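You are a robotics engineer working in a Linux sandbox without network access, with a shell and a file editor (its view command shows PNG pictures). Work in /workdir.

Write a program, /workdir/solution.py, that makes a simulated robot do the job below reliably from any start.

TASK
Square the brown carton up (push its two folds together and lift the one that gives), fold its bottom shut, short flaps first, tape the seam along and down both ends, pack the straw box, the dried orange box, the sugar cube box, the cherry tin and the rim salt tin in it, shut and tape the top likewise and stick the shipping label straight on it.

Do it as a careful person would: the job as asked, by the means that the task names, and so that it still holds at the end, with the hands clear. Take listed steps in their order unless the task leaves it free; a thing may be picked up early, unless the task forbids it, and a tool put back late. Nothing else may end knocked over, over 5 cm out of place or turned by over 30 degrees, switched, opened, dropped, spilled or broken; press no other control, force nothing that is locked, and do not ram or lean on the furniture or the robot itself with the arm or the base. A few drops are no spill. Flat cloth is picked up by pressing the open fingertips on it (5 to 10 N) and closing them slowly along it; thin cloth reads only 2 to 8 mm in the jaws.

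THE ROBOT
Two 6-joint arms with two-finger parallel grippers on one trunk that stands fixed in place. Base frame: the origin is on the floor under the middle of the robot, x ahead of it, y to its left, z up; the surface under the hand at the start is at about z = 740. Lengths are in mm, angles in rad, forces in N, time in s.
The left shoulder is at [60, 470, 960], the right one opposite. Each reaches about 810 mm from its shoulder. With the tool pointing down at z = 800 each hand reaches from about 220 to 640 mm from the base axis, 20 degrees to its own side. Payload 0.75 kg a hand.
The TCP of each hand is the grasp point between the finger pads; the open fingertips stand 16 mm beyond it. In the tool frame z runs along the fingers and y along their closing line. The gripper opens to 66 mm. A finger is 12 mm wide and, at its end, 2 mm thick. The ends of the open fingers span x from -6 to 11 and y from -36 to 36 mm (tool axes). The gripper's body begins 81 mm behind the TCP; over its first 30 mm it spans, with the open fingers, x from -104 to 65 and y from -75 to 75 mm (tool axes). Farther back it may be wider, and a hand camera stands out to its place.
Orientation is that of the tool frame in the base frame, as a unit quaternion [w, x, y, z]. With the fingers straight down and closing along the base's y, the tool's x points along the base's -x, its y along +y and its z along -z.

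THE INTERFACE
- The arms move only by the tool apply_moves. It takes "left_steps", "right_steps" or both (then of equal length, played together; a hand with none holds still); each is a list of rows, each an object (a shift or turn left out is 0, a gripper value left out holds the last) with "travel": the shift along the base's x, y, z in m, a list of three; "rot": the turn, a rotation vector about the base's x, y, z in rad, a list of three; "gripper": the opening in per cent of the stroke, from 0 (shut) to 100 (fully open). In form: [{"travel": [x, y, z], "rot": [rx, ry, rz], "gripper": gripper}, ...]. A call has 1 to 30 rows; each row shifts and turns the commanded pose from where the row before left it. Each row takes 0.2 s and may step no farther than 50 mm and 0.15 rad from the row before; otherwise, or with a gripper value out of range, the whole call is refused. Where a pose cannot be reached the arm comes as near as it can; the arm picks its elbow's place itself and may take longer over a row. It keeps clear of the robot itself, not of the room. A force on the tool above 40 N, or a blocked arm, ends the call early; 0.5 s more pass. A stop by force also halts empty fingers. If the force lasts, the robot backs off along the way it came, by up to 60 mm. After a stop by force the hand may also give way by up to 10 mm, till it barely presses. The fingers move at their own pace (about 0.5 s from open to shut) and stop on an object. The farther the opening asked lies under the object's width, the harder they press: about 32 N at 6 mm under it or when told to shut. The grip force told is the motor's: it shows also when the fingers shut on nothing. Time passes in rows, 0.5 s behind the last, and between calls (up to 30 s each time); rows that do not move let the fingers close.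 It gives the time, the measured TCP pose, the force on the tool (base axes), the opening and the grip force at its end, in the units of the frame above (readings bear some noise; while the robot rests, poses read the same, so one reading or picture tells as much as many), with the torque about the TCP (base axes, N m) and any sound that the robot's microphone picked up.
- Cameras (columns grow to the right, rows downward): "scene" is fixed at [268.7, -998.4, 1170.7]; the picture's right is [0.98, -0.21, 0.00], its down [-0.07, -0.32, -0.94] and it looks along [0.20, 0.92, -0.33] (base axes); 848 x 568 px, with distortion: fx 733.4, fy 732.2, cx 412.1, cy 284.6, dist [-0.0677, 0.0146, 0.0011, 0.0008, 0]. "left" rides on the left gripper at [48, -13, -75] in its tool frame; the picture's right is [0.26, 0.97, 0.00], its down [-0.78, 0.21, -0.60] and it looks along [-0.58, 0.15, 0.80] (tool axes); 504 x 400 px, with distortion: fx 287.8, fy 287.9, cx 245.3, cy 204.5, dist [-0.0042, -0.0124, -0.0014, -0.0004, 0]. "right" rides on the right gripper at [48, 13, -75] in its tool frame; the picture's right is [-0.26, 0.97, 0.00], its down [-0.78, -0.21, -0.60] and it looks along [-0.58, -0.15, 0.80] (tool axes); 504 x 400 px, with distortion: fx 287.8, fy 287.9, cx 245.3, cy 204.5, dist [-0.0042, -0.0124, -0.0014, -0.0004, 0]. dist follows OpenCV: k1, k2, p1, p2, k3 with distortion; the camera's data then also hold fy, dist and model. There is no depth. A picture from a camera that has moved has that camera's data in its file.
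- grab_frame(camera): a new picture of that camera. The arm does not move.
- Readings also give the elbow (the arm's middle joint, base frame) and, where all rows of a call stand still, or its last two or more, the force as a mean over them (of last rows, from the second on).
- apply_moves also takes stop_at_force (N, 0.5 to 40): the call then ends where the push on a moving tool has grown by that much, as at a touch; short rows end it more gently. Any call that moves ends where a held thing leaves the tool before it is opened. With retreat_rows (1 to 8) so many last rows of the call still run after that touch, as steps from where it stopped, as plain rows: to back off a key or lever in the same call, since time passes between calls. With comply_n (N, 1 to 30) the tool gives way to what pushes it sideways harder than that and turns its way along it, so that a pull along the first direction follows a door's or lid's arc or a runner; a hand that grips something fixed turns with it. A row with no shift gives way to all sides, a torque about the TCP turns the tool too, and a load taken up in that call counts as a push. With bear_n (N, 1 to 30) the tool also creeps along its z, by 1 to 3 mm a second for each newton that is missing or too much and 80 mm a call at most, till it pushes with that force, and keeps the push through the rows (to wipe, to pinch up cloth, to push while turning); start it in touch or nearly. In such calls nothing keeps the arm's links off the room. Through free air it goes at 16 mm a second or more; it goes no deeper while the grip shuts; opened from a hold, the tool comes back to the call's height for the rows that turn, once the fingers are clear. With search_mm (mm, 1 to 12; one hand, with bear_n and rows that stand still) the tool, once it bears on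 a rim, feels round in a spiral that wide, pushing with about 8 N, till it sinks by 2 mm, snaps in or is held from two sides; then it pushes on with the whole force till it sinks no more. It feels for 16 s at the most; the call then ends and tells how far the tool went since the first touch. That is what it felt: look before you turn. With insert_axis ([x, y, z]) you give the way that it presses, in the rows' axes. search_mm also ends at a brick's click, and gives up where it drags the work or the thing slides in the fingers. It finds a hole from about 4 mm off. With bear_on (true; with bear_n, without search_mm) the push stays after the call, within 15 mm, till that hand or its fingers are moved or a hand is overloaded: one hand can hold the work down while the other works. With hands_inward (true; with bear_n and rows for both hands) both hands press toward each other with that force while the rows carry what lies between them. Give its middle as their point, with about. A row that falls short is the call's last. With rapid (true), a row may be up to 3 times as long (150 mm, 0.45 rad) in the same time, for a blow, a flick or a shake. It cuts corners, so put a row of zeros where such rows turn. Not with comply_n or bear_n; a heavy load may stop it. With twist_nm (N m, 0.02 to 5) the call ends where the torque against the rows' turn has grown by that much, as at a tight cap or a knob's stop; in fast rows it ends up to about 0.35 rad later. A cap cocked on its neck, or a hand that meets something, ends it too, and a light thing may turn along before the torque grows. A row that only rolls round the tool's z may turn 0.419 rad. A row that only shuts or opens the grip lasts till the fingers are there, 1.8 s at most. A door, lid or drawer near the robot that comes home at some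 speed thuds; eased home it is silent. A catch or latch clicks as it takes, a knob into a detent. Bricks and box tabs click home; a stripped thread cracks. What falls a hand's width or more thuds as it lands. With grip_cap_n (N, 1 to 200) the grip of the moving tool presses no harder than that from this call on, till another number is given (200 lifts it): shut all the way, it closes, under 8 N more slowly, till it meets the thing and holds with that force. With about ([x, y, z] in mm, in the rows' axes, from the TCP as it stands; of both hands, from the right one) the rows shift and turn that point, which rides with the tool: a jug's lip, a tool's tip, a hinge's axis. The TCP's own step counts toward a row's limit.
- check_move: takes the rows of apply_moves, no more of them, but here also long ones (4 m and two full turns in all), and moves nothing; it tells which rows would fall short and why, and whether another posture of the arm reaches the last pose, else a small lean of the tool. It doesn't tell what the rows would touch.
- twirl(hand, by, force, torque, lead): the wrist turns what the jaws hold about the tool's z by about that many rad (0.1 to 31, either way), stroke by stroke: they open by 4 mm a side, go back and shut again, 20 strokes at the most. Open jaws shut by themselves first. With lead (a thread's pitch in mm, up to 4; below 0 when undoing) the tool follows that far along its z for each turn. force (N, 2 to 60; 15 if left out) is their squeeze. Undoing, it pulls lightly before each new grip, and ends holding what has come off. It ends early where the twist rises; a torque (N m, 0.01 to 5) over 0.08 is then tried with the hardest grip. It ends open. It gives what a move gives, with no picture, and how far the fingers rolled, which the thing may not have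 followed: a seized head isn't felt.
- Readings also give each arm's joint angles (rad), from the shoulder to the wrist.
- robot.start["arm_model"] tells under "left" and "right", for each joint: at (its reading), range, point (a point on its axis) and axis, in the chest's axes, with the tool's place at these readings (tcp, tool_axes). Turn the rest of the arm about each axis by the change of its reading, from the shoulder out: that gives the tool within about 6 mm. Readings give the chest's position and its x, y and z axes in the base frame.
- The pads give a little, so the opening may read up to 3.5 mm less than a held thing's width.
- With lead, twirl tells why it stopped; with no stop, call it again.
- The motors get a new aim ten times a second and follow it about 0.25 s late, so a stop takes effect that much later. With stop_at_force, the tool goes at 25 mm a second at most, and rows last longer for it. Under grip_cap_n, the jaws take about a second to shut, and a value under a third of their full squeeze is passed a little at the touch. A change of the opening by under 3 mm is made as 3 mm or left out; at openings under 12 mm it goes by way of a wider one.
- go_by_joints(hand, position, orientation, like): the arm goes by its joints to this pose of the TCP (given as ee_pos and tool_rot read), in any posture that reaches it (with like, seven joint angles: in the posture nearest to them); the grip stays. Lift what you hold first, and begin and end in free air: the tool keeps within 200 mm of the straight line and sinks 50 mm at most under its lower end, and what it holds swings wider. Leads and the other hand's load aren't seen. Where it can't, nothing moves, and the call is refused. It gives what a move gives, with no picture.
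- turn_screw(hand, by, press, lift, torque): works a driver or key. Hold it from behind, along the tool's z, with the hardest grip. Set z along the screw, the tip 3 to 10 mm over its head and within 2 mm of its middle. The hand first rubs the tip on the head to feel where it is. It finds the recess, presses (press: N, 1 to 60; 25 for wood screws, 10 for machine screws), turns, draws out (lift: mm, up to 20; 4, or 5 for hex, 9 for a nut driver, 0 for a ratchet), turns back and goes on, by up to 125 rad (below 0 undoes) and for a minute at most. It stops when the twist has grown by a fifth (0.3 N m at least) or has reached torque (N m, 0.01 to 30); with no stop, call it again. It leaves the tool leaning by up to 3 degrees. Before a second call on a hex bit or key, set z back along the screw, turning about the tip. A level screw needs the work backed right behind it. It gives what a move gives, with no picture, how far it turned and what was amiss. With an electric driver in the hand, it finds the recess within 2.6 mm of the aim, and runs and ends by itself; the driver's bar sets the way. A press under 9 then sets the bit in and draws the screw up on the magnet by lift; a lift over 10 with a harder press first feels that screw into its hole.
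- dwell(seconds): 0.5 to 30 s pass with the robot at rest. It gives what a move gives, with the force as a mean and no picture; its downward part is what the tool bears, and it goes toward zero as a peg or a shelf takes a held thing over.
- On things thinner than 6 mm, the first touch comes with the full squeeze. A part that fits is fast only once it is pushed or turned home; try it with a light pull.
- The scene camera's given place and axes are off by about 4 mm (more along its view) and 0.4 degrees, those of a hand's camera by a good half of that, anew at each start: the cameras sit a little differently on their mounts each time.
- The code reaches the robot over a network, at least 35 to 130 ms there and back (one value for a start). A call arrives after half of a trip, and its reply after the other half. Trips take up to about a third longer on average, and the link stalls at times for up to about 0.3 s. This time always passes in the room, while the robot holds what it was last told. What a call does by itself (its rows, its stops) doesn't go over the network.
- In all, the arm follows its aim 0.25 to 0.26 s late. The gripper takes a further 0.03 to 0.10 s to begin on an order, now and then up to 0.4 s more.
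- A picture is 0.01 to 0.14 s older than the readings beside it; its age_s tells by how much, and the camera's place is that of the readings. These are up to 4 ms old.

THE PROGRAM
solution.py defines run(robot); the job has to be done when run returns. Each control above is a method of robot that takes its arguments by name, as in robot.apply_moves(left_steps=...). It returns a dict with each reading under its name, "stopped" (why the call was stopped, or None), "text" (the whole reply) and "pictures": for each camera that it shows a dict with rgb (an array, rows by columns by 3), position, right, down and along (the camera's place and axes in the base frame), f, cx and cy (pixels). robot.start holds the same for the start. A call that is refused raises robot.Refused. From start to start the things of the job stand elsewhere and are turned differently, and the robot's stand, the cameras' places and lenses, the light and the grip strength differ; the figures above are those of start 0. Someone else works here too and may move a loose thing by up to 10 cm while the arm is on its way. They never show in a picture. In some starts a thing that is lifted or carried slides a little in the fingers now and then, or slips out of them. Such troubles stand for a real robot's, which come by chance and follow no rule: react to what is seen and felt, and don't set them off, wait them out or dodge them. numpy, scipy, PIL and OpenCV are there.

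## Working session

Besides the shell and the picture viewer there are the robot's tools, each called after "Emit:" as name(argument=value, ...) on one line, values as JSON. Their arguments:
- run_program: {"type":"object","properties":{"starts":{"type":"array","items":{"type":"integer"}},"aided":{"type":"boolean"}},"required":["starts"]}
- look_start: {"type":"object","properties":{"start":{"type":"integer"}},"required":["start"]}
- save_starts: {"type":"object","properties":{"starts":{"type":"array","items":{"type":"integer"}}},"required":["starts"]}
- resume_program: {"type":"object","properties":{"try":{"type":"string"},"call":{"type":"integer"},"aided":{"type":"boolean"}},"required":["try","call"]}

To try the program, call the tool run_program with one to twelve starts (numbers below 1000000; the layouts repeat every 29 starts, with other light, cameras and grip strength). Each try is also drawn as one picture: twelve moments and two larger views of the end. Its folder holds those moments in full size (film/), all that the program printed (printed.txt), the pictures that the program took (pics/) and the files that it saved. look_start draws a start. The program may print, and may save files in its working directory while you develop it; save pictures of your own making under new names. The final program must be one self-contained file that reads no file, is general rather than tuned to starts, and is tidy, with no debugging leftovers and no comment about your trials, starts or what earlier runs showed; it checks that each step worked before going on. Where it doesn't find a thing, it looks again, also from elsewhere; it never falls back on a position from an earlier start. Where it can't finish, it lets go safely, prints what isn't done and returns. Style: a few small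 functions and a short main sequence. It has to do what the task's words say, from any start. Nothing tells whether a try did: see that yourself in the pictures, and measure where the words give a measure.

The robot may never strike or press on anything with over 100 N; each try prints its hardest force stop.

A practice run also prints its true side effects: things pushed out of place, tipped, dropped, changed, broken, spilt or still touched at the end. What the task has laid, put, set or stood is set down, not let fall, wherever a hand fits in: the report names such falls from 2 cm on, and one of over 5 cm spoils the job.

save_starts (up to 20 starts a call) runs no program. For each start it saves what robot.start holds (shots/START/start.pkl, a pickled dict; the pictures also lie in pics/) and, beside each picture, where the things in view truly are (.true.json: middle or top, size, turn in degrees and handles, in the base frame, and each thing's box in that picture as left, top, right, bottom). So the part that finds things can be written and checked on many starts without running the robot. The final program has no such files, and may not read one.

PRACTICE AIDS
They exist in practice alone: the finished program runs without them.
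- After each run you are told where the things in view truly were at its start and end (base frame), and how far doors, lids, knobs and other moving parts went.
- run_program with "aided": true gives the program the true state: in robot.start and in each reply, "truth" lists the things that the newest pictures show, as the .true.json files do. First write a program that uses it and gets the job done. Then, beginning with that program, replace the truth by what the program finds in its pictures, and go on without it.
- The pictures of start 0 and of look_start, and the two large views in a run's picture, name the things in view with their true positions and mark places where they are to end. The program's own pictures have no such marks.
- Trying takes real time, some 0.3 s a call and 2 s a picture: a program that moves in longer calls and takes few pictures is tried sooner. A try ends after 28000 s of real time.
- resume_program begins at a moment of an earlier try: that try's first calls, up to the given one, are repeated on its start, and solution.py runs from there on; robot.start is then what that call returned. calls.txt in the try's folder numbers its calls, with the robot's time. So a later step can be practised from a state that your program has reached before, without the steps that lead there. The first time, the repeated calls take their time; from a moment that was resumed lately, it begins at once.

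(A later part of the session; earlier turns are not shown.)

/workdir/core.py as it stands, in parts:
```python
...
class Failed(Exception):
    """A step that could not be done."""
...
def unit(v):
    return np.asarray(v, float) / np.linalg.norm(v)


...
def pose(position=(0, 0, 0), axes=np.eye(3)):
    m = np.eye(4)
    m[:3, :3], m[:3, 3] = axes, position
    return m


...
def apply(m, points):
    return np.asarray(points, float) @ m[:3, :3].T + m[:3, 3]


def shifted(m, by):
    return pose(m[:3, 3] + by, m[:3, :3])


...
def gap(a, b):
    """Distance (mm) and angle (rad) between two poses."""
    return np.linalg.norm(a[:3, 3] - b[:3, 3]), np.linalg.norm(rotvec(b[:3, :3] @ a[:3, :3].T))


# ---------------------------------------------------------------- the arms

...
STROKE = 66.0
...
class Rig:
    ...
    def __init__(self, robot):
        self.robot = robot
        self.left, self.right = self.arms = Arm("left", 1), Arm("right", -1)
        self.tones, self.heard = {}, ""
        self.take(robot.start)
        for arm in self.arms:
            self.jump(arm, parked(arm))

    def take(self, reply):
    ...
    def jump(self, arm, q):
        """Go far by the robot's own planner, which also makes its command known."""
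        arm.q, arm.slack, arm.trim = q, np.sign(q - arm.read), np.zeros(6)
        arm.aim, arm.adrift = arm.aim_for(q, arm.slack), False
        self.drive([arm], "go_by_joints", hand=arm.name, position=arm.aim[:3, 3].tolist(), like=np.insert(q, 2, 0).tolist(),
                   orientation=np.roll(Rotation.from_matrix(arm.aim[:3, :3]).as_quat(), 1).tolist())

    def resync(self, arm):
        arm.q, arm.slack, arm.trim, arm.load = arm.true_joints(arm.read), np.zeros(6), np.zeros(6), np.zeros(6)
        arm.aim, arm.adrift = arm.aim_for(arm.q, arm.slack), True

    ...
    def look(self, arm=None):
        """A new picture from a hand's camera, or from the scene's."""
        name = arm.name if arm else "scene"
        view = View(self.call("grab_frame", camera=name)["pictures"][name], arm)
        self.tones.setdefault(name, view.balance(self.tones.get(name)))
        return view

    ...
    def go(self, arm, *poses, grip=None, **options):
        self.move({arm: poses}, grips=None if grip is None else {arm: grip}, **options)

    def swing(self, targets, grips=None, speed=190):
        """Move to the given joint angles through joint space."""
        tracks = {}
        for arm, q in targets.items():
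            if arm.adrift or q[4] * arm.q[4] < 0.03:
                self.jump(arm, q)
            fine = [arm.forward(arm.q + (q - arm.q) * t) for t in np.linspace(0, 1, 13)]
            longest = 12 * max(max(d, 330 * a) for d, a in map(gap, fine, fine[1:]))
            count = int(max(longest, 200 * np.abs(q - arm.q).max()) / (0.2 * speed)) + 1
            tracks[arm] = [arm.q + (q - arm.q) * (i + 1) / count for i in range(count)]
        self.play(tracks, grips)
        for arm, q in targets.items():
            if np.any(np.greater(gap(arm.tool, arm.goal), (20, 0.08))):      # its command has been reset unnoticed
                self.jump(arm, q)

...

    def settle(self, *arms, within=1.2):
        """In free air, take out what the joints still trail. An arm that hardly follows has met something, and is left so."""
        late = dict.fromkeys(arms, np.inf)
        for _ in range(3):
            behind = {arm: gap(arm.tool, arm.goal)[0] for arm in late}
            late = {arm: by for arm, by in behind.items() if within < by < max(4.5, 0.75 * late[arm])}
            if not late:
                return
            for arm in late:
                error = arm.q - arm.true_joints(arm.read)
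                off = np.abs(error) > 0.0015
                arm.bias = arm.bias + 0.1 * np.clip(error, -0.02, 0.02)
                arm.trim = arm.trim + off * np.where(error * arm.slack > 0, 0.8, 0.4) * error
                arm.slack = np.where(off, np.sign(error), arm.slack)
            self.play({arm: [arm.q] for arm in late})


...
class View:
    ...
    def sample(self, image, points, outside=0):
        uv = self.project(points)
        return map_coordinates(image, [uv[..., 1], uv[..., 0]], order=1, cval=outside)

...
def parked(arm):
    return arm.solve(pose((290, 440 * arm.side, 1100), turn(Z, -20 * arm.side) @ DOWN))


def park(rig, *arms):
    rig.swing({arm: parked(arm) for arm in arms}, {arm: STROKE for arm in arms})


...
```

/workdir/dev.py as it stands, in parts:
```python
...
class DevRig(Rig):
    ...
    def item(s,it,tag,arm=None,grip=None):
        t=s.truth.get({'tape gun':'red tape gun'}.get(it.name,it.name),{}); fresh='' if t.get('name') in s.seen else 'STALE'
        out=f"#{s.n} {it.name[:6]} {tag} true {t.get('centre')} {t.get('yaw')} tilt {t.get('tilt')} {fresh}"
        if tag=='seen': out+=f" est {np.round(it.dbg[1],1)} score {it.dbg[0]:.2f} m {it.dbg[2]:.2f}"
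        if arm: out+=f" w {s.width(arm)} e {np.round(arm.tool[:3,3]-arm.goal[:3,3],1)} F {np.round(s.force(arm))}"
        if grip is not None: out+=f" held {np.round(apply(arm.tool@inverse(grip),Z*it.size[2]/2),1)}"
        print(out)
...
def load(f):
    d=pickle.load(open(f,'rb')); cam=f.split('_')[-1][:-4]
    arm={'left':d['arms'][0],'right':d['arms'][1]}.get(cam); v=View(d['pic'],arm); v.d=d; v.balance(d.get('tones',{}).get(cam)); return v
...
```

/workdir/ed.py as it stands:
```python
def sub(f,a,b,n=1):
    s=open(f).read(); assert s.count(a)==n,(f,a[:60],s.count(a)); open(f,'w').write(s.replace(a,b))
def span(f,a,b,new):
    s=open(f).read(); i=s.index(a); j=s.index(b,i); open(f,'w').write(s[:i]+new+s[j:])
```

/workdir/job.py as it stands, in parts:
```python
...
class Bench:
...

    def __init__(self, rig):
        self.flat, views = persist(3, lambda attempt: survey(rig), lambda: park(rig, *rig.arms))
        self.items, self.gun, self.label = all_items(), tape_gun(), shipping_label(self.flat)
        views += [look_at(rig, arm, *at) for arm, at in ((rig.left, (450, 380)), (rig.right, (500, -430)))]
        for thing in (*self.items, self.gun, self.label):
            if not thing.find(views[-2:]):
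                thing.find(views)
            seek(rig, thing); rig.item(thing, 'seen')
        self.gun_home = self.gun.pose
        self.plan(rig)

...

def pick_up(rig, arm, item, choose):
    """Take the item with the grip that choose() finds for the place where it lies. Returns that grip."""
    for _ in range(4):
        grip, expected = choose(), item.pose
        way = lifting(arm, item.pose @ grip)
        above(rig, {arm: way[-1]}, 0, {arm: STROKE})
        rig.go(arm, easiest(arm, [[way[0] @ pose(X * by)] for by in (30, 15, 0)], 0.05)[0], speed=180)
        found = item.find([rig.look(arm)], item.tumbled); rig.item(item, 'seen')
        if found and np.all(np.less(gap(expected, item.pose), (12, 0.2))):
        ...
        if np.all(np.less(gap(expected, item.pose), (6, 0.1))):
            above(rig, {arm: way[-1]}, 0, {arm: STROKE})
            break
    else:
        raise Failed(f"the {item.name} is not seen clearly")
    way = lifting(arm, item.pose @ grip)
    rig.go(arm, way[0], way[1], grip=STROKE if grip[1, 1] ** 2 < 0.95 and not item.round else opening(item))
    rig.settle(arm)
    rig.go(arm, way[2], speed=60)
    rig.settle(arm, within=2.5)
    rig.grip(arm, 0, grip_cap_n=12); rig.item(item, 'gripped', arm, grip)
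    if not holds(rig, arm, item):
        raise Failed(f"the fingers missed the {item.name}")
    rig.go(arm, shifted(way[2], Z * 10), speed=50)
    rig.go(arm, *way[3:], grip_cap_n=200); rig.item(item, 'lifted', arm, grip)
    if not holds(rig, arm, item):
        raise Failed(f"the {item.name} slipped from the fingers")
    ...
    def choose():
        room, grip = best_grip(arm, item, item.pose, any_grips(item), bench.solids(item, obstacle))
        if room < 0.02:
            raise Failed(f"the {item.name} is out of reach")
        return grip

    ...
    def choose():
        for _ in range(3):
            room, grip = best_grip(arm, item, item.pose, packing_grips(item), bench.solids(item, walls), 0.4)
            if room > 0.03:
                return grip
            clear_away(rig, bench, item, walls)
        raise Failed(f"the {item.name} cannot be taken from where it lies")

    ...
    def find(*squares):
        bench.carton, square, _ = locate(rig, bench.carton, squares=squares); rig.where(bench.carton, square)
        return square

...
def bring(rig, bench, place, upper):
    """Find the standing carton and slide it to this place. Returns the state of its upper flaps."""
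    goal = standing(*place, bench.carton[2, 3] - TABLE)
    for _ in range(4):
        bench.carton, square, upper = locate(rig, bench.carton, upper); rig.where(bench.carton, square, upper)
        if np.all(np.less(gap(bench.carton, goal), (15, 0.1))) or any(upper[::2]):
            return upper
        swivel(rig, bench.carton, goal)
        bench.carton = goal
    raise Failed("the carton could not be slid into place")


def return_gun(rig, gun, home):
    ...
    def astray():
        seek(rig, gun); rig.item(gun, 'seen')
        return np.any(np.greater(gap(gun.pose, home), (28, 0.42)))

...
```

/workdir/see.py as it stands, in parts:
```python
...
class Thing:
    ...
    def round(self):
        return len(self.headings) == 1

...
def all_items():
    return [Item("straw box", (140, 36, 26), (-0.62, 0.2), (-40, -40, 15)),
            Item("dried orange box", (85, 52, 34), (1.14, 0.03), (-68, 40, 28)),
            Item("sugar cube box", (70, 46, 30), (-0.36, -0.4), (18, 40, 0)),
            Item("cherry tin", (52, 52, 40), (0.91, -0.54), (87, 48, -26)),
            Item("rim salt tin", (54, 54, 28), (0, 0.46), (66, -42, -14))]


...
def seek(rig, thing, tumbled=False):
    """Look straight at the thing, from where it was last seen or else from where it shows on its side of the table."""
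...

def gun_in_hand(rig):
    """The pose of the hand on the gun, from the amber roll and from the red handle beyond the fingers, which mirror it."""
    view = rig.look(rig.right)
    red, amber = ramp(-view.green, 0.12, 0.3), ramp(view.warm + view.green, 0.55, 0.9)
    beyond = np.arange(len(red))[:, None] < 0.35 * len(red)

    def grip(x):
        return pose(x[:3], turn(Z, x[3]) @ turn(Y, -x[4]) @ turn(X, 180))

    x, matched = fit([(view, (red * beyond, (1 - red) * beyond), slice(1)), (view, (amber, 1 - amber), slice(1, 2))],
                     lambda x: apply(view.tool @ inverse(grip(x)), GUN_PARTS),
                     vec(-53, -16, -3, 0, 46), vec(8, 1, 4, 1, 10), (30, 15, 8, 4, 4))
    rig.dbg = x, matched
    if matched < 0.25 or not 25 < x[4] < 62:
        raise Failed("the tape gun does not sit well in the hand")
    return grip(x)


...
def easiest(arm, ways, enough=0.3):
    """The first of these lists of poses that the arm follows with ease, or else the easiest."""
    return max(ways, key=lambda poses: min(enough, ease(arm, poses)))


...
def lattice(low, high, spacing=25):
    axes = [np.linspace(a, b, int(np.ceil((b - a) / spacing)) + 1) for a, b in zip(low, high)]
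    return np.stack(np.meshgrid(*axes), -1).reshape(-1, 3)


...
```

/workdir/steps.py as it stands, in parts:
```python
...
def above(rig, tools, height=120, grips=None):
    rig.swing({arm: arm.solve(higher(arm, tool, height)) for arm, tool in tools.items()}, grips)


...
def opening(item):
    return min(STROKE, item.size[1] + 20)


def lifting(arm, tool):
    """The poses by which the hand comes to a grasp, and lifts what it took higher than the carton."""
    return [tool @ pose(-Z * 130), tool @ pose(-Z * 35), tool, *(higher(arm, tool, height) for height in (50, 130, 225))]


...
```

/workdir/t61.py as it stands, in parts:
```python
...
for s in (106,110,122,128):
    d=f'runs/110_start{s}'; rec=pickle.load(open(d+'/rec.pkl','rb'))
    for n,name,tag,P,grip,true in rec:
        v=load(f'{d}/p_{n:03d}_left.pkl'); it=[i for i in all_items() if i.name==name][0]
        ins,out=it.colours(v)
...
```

```bash
cd /workdir && cat > e2.py <<'E'
from ed import *
sub('see.py','''def gun_in_hand(rig):''','''def stayed(item, before, after):
    """True if the item's colour, and the print that its top had before, show better at its place than to any side of it."""
    def top(view, image, shift, margin=0):
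        corner = item.size * (0.5, 0.5, 0) // 1 + (margin - 3) * (X + Y)
        points = lattice(Z * item.size - corner, Z * item.size + corner, 1).reshape(int(2 * corner[1] + 1), -1, 3)
        return view.sample(image, apply(item.pose, points + shift), np.nan).astype(np.float32)

    def lettering(view, *where):
        return np.nan_to_num(np.gradient(cv2.GaussianBlur(top(view, np.log(view.bright), *where), (0, 0), 1), axis=1))

    def likeness(shift):
        colour = np.nan_to_num(top(after, item.colours(after)[0], shift), nan=0.5).mean()
        return colour + cv2.matchTemplate(lettering(after, shift, 6), lettering(before, 0), cv2.TM_CCORR_NORMED).max()

    return likeness(0) > max(0.5, *(likeness(axis * by) for axis in (X, Y) for by in (-56, -44, -32, -20, 20, 32, 44, 56)))


def gun_in_hand(rig):''')
span('job.py','def pick_up(','    rig.go(arm, way[2], speed=60)','''def approach(rig, arm, item, choose):
    """Bring the open fingers close to the item, which may be moved meanwhile. Returns the grip that choose() finds for it."""
    for attempt in range(6):
        grip, expected = choose(), item.pose
        way = lifting(arm, item.pose @ grip)
        above(rig, {arm: way[-1]}, 0, {arm: STROKE})
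        rig.go(arm, easiest(arm, [[way[0] @ pose(X * by)] for by in (30, 15, 0)], 0.05)[0], speed=180)
        view = rig.look(arm)
        found = item.find([view], item.tumbled); rig.item(item, 'seen')
        if found and within(expected, item.pose, 12, 0.2):
            item.pose = pose(item.pose[:3, 3], expected[:3, :3])      # the heading shows better from above
        else:
            rig.go(arm, way[-1], speed=180)
            seek(rig, item, not found)
            if not within(expected, item.pose, 6, 0.1):
                continue
            above(rig, {arm: way[-1]}, 0, {arm: STROKE})
        way = lifting(arm, item.pose @ grip)
        rig.go(arm, way[0], way[1], grip=STROKE if grip[1, 1] ** 2 < 0.95 and not item.round else opening(item))
        rig.settle(arm)
        if attempt > 2 or stayed(item, view, rig.look(arm)):
            return grip
        print(f"Trying again, as the {item.name} seems to have been moved."); rig.item(item, 'moved')
        rig.go(arm, way[0], way[-1], speed=180)
        seek(rig, item)
    raise Failed(f"the {item.name} is not seen clearly")


def pick_up(rig, arm, item, choose):
    """Take the item, and return the grip on it."""
    grip = approach(rig, arm, item, choose)
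    way = lifting(arm, item.pose @ grip)
''')
sub('core.py','''# ---------------------------------------------------------------- the arms''','''def within(a, b, distance, angle):
    return np.all(np.less(gap(a, b), (distance, angle)))


# ---------------------------------------------------------------- the arms''')
sub('core.py','if np.any(np.greater(gap(arm.tool, arm.goal), (20, 0.08))):','if not within(arm.tool, arm.goal, 20, 0.08):')
sub('job.py','if np.all(np.less(gap(bench.carton, goal), (15, 0.1))) or','if within(bench.carton, goal, 15, 0.1) or')
sub('job.py','return np.any(np.greater(gap(gun.pose, home), (28, 0.42)))','return not within(gun.pose, home, 28, 0.42)')
E
python3 e2.py && sed -i 's/def settle(self, \*arms, within=1.2)/def settle(self, *arms, tolerance=1.2)/; s/if within < by < max/if tolerance < by < max/' core.py && sed -i 's/within=/tolerance=/g' steps.py job.py && grep -n "within" *.py | grep -E "^(core|see|steps|job|gun|dev|fake|t15|whole)\.py"
cat > t62.py <<'E'
import sys,pickle,glob,time
from dev import *
from see import *
for s in (106,110,122,128):
    d=f'runs/110_start{s}'; rec=pickle.load(open(d+'/rec.pkl','rb')); files=sorted(glob.glob(d+'/p_*_left.pkl'))
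    for n,name,tag,P,grip,true in rec:
        f=f'{d}/p_{n:03d}_left.pkl'; v=load(f); it=[i for i in all_items() if i.name==name][0]
        if tag!='near': continue
        b=load(files[files.index(f)-1]); it.pose=P; r=[]; vp=v.pose; t=time.time()
        for sh in [0*X]+[a*k for a in (X,Y,unit(X+Y)) for k in (-90,-60,-45,-30,-18,-7,7,18,30,45,60,90)]:
            v.pose=shifted(vp,P[:3,:3]@sh); r.append('#' if stayed(it,b,v) else '.')
        r=''.join(r); print(s,name[:6],r[0],r[1:13],r[13:25],r[25:],round((time.time()-t)/37,2))
E
OMP_NUM_THREADS=1 python3 t62.py; cat fake.py | head -80
```

```text
core.py:98:def within(a, b, distance, angle):
core.py:148:        """The elbow-up joint angles that give this tool pose, within the joints' ranges."""
core.py:315:            if not within(arm.tool, arm.goal, 20, 0.08):      # its command has been reset unnoticed
job.py:141:        if found and within(expected, item.pose, 12, 0.2):
job.py:146:            if not within(expected, item.pose, 6, 0.1):
job.py:314:        if within(bench.carton, goal, 15, 0.1) or any(upper[::2]):
job.py:325:        return not within(gun.pose, home, 28, 0.42)
see.py:35:        """Where it may be: near its last place, or else within its span of y and short of the leaflet."""
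106 straw  # .....##..... .....##..... .....##..... 0.28
106 dried  # ......#..... .....##..... .....###.... 0.26
106 cherry . ............ ............ ............ 0.25
106 rim sa # .....#...... ......#..... .....##..... 0.23
110 straw  # .....#...... .....##..... .....##..... 0.22
110 dried  # .....##..... .....##..... .....##..... 0.27
110 sugar  # .....#...... .....##..... .....##..... 0.19
110 cherry # .....##..... #....##..... .....##..... 0.19
110 rim sa # #....#...... .....##..... .#...##..... 0.14
122 straw  # ......#..... .....##..... .....##..... 0.18
122 dried  # .....##..... .....##..... .....##..... 0.2
122 sugar  # .....##..... .....##..... .....##..... 0.19
122 cherry # .....##..... .....##..... .....##..... 0.16
122 rim sa # .....#...... .....##..... ..#..##..... 0.22
128 straw  # ......#..... .....##..... .....##..... 0.23
128 dried  # .....#...... .....##..... .....##..... 0.18
128 sugar  # .....##..... .....##..... .....##..... 0.18
128 cherry # .....##..... .....##..... ....###..... 0.2
128 rim sa # .....##..... .....##..... .....##..... 0.18
"""offline reach + collision check"""
from lay import *
from scipy.spatial.distance import cdist
import functools
def boxpts(lo,hi,n=(3,3,2)): return np.stack(np.meshgrid(*[np.linspace(a,b,k) for a,b,k in zip(lo,hi,n)],indexing='ij'),-1).reshape(-1,3)
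@functools.cache
def handpts(w):
    P=[boxpts((-22,-75,-105),(22,75,-78),(2,7,2)),boxpts((45,-30,-97),(65,30,-75),(2,3,2)),boxpts((-103,-22,-135),(-60,22,-98),(3,3,3)),boxpts((-30,-30,-200),(30,30,-105),(2,2,4))]
    for s in(1,-1):
        for z,xs,t in((16,(-1.2,8.6),2),(-6,(-7,12.9),11.7),(-28,(-17,20),17),(-50,(-27,27),20),(-78,(-27,27),20)):
            P.append([(x,s*(w/2+y),z) for x in xs for y in(0,t)])
    return np.vstack(P)
def sd(P,M,size):
    q=np.abs(apply(inverse(M),P))-np.array(size)/2
    return np.linalg.norm(np.maximum(q,0),axis=-1)+np.minimum(q.max(-1),0)
def obstacles(i):
    t=truth(i); F=on_table(*flat(t)); O={}
    for k,v in t.items():
        if 'carton' in k or 'label' in k or 'gun' in k: continue
        O[k]=(pose(v['centre'],turn(Z,v['yaw'])),v['size'])
    l=t['shipping label']; M=pose(l['centre'],turn(Z,l['yaw']+90))
    O['label']=(M,(114,76,2)); O['feeder']=(M@pose((26,0,-38)),(106,100,74))
    G=F@pose((39,-313,29),turn(Z,5))
    if os.path.exists('/workdir/guns.pkl'):
        g=pickle.load(open('/workdir/guns.pkl','rb')).get(i)
        if g is not None: G=pose(g['centre'],turn(Z,g['yaw']))
    O['roll']=(G@pose((36.5,9.5,-2)),(100,100,54)); O['handle']=(G@pose((-88,-17,0)),(130,20,36)); O['nose']=(G@pose((115,-35,0)),(80,56,58))
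    O['platform']=(pose((32,0,683)),(300,1600,300)); O['table']=(pose((600,0,690)),(700,2000,100))
    O['leaflet']=(F@pose((215+45,-50,120),turn(Y,22)),(4,330,260))
    return O,F,G
class Fake(Rig):
    def __init__(s,i):
        s.i=i; s.O,s.F,s.G=obstacles(i); s.left,s.right=s.arms=Arm('left',1),Arm('right',-1); s.mem={}; s.tag=''; s.near={}; s.skip=set(); s.worst={}; s.held={}
        for a in s.arms: a.q=a.read=parked(a); a.w=66
    def resync(s,a): pass
    def angles(s,tag=''): s.tag=tag or s.tag
    def show(s,*a): pass
    def force(s,a): return np.array([0,0,100.*(apply(a.goal,(-1.2,0,16))[2]<(852 if 'box' in s.O else 740))])
    def snap(s,*a,**k): pass
    def mark(s,*a): pass
    def call(s,*a,**k): pass
    def settle(s,*a,**k): pass
    def jump(s,arm,q): arm.q=arm.read=q
    def width(s,arm): return arm.w
    def body(s,arm):
        T,pts,_=arm.chain(arm.q); sh,el,wr=pts[0],pts[2],pts[3]
        H=apply(T,handpts(arm.w)); A=np.vstack([np.linspace(wr,el,7),np.linspace(el,sh,6)[1:4]])
        if arm in s.held: H=np.vstack([H,apply(T,s.held[arm])])
        return np.vstack([H,A]),np.r_[np.zeros(len(H)),np.full(len(A),38)]
    def note(s,k,d):
        k=k+'/'+s.fn
        if d<s.near.get(k,(1e9,))[0]: s.near[k]=(d,s.tag)
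    def play(s,tracks,grips=None,loads=None,**o):
        for a,w in (grips or {}).items(): a.w=w
        f=sys._getframe(1)
        while f.f_code.co_name in('move','go','swing','grip','bear','both','above','press','lift','roll','dab','<genexpr>'): f=f.f_back
        s.fn=f.f_code.co_name; O=[(k,inverse(M),np.array(z)/2) for k,(M,z) in s.O.items() if k not in s.skip]
        Rm=np.array([o[1][:3,:3].T for o in O]); Tm=np.array([o[1][:3,3] for o in O])[:,None]; Hm=np.array([o[2] for o in O])[:,None]; B={}
        for i in range(max(map(len,tracks.values()))):
            for a,tr in tracks.items():
                q=tr[min(i,len(tr)-1)]; s.note(a.name[0]+'-jointstep',15-np.abs(q-a.q).max()*30); a.q=a.read=q
                P,r=B[a]=s.body(a); D=np.abs(P@Rm+Tm)-Hm; E=np.maximum(D,0); D=(np.sqrt((E*E).sum(-1))+np.minimum(D.max(-1),0)-r).min(1)
                for (k,_,_),d in zip(O,D):
                    if d<20: s.note(a.name[0]+'-'+k,d+(10 if k=='table' else 0))
                s.note(a.name[0]+'-reach',605-np.linalg.norm(a.chain(q)[1][3]-a.shoulder))
                s.note(a.name[0]+'-range',np.degrees(min((q-LOW).min(),(HIGH-q).min())))
            (P,r),(Q,u)=[B[a] if a in B else B.setdefault(a,s.body(a)) for a in s.arms]
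            if P[:,1].min()-Q[:,1].max()<100: s.note('arms',(cdist(P,Q)-r[:,None]-u).min()-8)
        return True
def check(fn,layouts=range(29),lim=8,quiet=False):
    B={}
    for i in layouts:
        g=Fake(i)
        try: fn(g)
        except Failed as e: B.setdefault(f'FAIL@{g.tag}:{str(e)[:14]}',[]).append(str(i))
        for k,(d,t) in g.near.items():
            if d<lim: B.setdefault(f'{k}@{t}',[]).append(f'{i}:{d:.0f}')
    if not quiet:
        for k,v in B.items(): print('  ',k,' '.join(v[:12]),f'(+{len(v)-12})' if len(v)>12 else '')
    return B
```

```bash
cd /workdir && cat > e3.py <<'E'
from ed import *
sub('see.py','lettering(after, shift, 6)','lettering(after, shift, 8)')
sub('see.py','for by in (-56, -44, -32, -20, 20, 32, 44, 56)))','for by in (-56, -40, -24, 24, 40, 56)))')
sub('core.py','''        for arm in self.arms:
            self.jump(arm, parked(arm))
''','''        for arm in self.arms:
            self.resync(arm)
''')
sub('job.py','''    def __init__(self, rig):
        self.flat,''','''    def __init__(self, rig):
        park(rig, *rig.arms)
        self.flat,''')
E
python3 e3.py; OMP_NUM_THREADS=1 python3 t62.py | head -8; python3 merge.py; awk 'length>125{print FILENAME":"FNR": "length": "$0}' final.py; python3 - <<'E'
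import ast,collections,re
src=open('/workdir/final.py').read(); t=ast.parse(src)
names=collections.Counter(re.findall(r'[A-Za-z_]\w*',src))
for n in ast.walk(t):
    if isinstance(n,(ast.FunctionDef,ast.ClassDef)) and names[n.name]<2: print('unused def',n.name)
    if isinstance(n,ast.Name) and isinstance(n.ctx,ast.Store) and names[n.id]<2: print('unused',n.id,n.lineno)
    if isinstance(n,ast.Attribute) and isinstance(n.ctx,ast.Store) and names[n.attr]<2: print('unused attr',n.attr)
for f in ast.walk(t):
    if isinstance(f,ast.FunctionDef):
        st={n.id for n in ast.walk(f) if isinstance(n,ast.Name) and isinstance(n.ctx,ast.Store)}|{a.arg for a in f.args.args}
        ld={n.id for n in ast.walk(f) if isinstance(n,ast.Name) and isinstance(n.ctx,ast.Load)}
        u=st-ld-{'_','self'}
        if u: print(f.name,u)
        if f.end_lineno-f.lineno>30: print('long',f.name,f.end_lineno-f.lineno)
E
grep -n "look()\|\"scene\"\|print(" final.py; python3 -m pyflakes final.py 2>&1 | head
```

```text
106 straw  # .....##..... .....##..... .....##..... 0.2
106 dried  # .....##..... .....##..... .....###.... 0.19
106 cherry . ............ #........... ............ 0.19
106 rim sa # .....##..... .....##..... .....##..... 0.18
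110 straw  # .....##..... .....##..... .....##..... 0.17
110 dried  # .....##..... .....##..... ....###..... 0.21
110 sugar  # .....##..... .....##..... .....##..... 0.2
110 cherry # #....##..... #....##..... .....##..... 0.19
2135 lines; longest 133 ; semicolons: []
final.py:340: 126:         """In free air, take out what the joints still trail. An arm that hardly follows has met something, and is left so."""
final.py:905: 127:         rig.swing({rig.left: aim_camera(rig.left, expected[:3, 3], [offset + vec(-0.6, 1, 0) * more for more in (0, 40, 80)])},
final.py:928: 130:     rig.swing({arm: aim_camera(arm, carton[:3, 3], offsets * vec(1, arm.side, 1)) for arm in arms}, {arm: STROKE for arm in arms})
final.py:952: 133:                 x, matched = max((fitted(*stray, square, *upper) for square in squares for stray in strays(span)), key=itemgetter(1))
final.py:981: 128:     """True if the item's colour shows in the open carton. Paled by glare it counts too, unless it then looks like cardboard."""
final.py:987: 131:         rig.swing({rig.left: aim_camera(rig.left, target, [back * by + Z * 330 for by in range(40, 200, 30)])}, {rig.left: STROKE})
final.py:1035: 127:                                                   (-28, (-17, 20), 17), (-50, (-27, 27), 20)) for x in xs for y in (0, thick)])
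final.py:1114: 127:     """Bring the hands beside the folds. The right one comes from over the carton, and edges the gun aside if it lacks room."""
final.py:1116: 131:     way = [(at_left_fold(left, fold, first, -gap, lift), shifted(at_right_fold(fold, first, press if first < 20 else -12), Z * up))
final.py:1430: 129:         steeper = [lying @ pose(NOSE - X * draw * a, turn(Y, HANG - 12 + a)) @ pose(-NOSE) @ gun_grip(HANG) for a in (9, 18, 26)]
final.py:1441: 127:         pose((400, -420, 1080), turn(Z, start + (57 + 180 * spin - start) * t) @ turn(Y, 52 + 38 * t) @ gun_grip(HANG)[:3, :3])
final.py:1582: 130:     tool = carton @ pose((along, across - side * half, FLOOR + 2), turn(X, tilt)) @ pose(Y * side * half) @ item_grip(item, pitch)
final.py:1585: 127:     inside = [shifted(between(entry, rail, share) @ pose(Z * 92), Z * height) for share, height in ((0, 105), (1, 40), (1, 0))]
final.py:1613: 126:     return [higher(arm, tool @ pose(-Z * 36), 130), tool @ pose(-Z * 36), tool, shifted(tool, Z * 80), higher(arm, tool, 170)]
final.py:1618: 129:     arc = [spot @ pose((STIFF * (1 - cos(STEEP)) + LOOSE * (1 - cos(a)), 0, STIFF * sin(STEEP) + LOOSE * sin(a) + a / 12)) @ grip
final.py:1704: 127:         """The hand has to get to the gun beside the carton, with it to both ends of the seam, and then to the empty carton."""
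final.py:1709: 128:             strokes = [[taping(carton, gun_grip(pitch), *stage) for stage in ((-END, 9, 15), (0, -12, 32), (END + 12, -12, 55))]
final.py:1732: 132:         return clearance(item.rim(at), self.passage(packing)) < 8 or best_grip(arm, item, at, packing_grips(item), solids)[0] < 0.08
final.py:1792: 126:     """Bring the open fingers close to the item, which may be moved meanwhile. Returns the grip that choose() finds for it."""
final.py:2095: 127:         askew, pitch, along = max((choice for choice in choices if choice[:2] not in tried), key=lambda choice: merit(*choice))
unused def on_level
long tape_seam 51
set_down {'item'}
bring {'square'}
close_end {'square'}
long close_end 31
stick_label {'shift'}
long stick_label 31
heading {'last'}
allow_for_slip {'grip'}
fetch {'attempt'}
short_flaps {'attempt'}
check_shut {'square'}
take {'attempt'}
31:            print(f"Trying again, as {trouble}.")
270:        name = arm.name if arm else "scene"
1813:        print(f"Trying again, as the {item.name} seems to have been moved.")
2130:        print("The carton is packed, taped and labelled.")
2132:        print(f"Stopped, as {trouble}. Not done: {'; '.join(name for name, _ in to_do)}.")
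python3.13: No module named pyflakes
```

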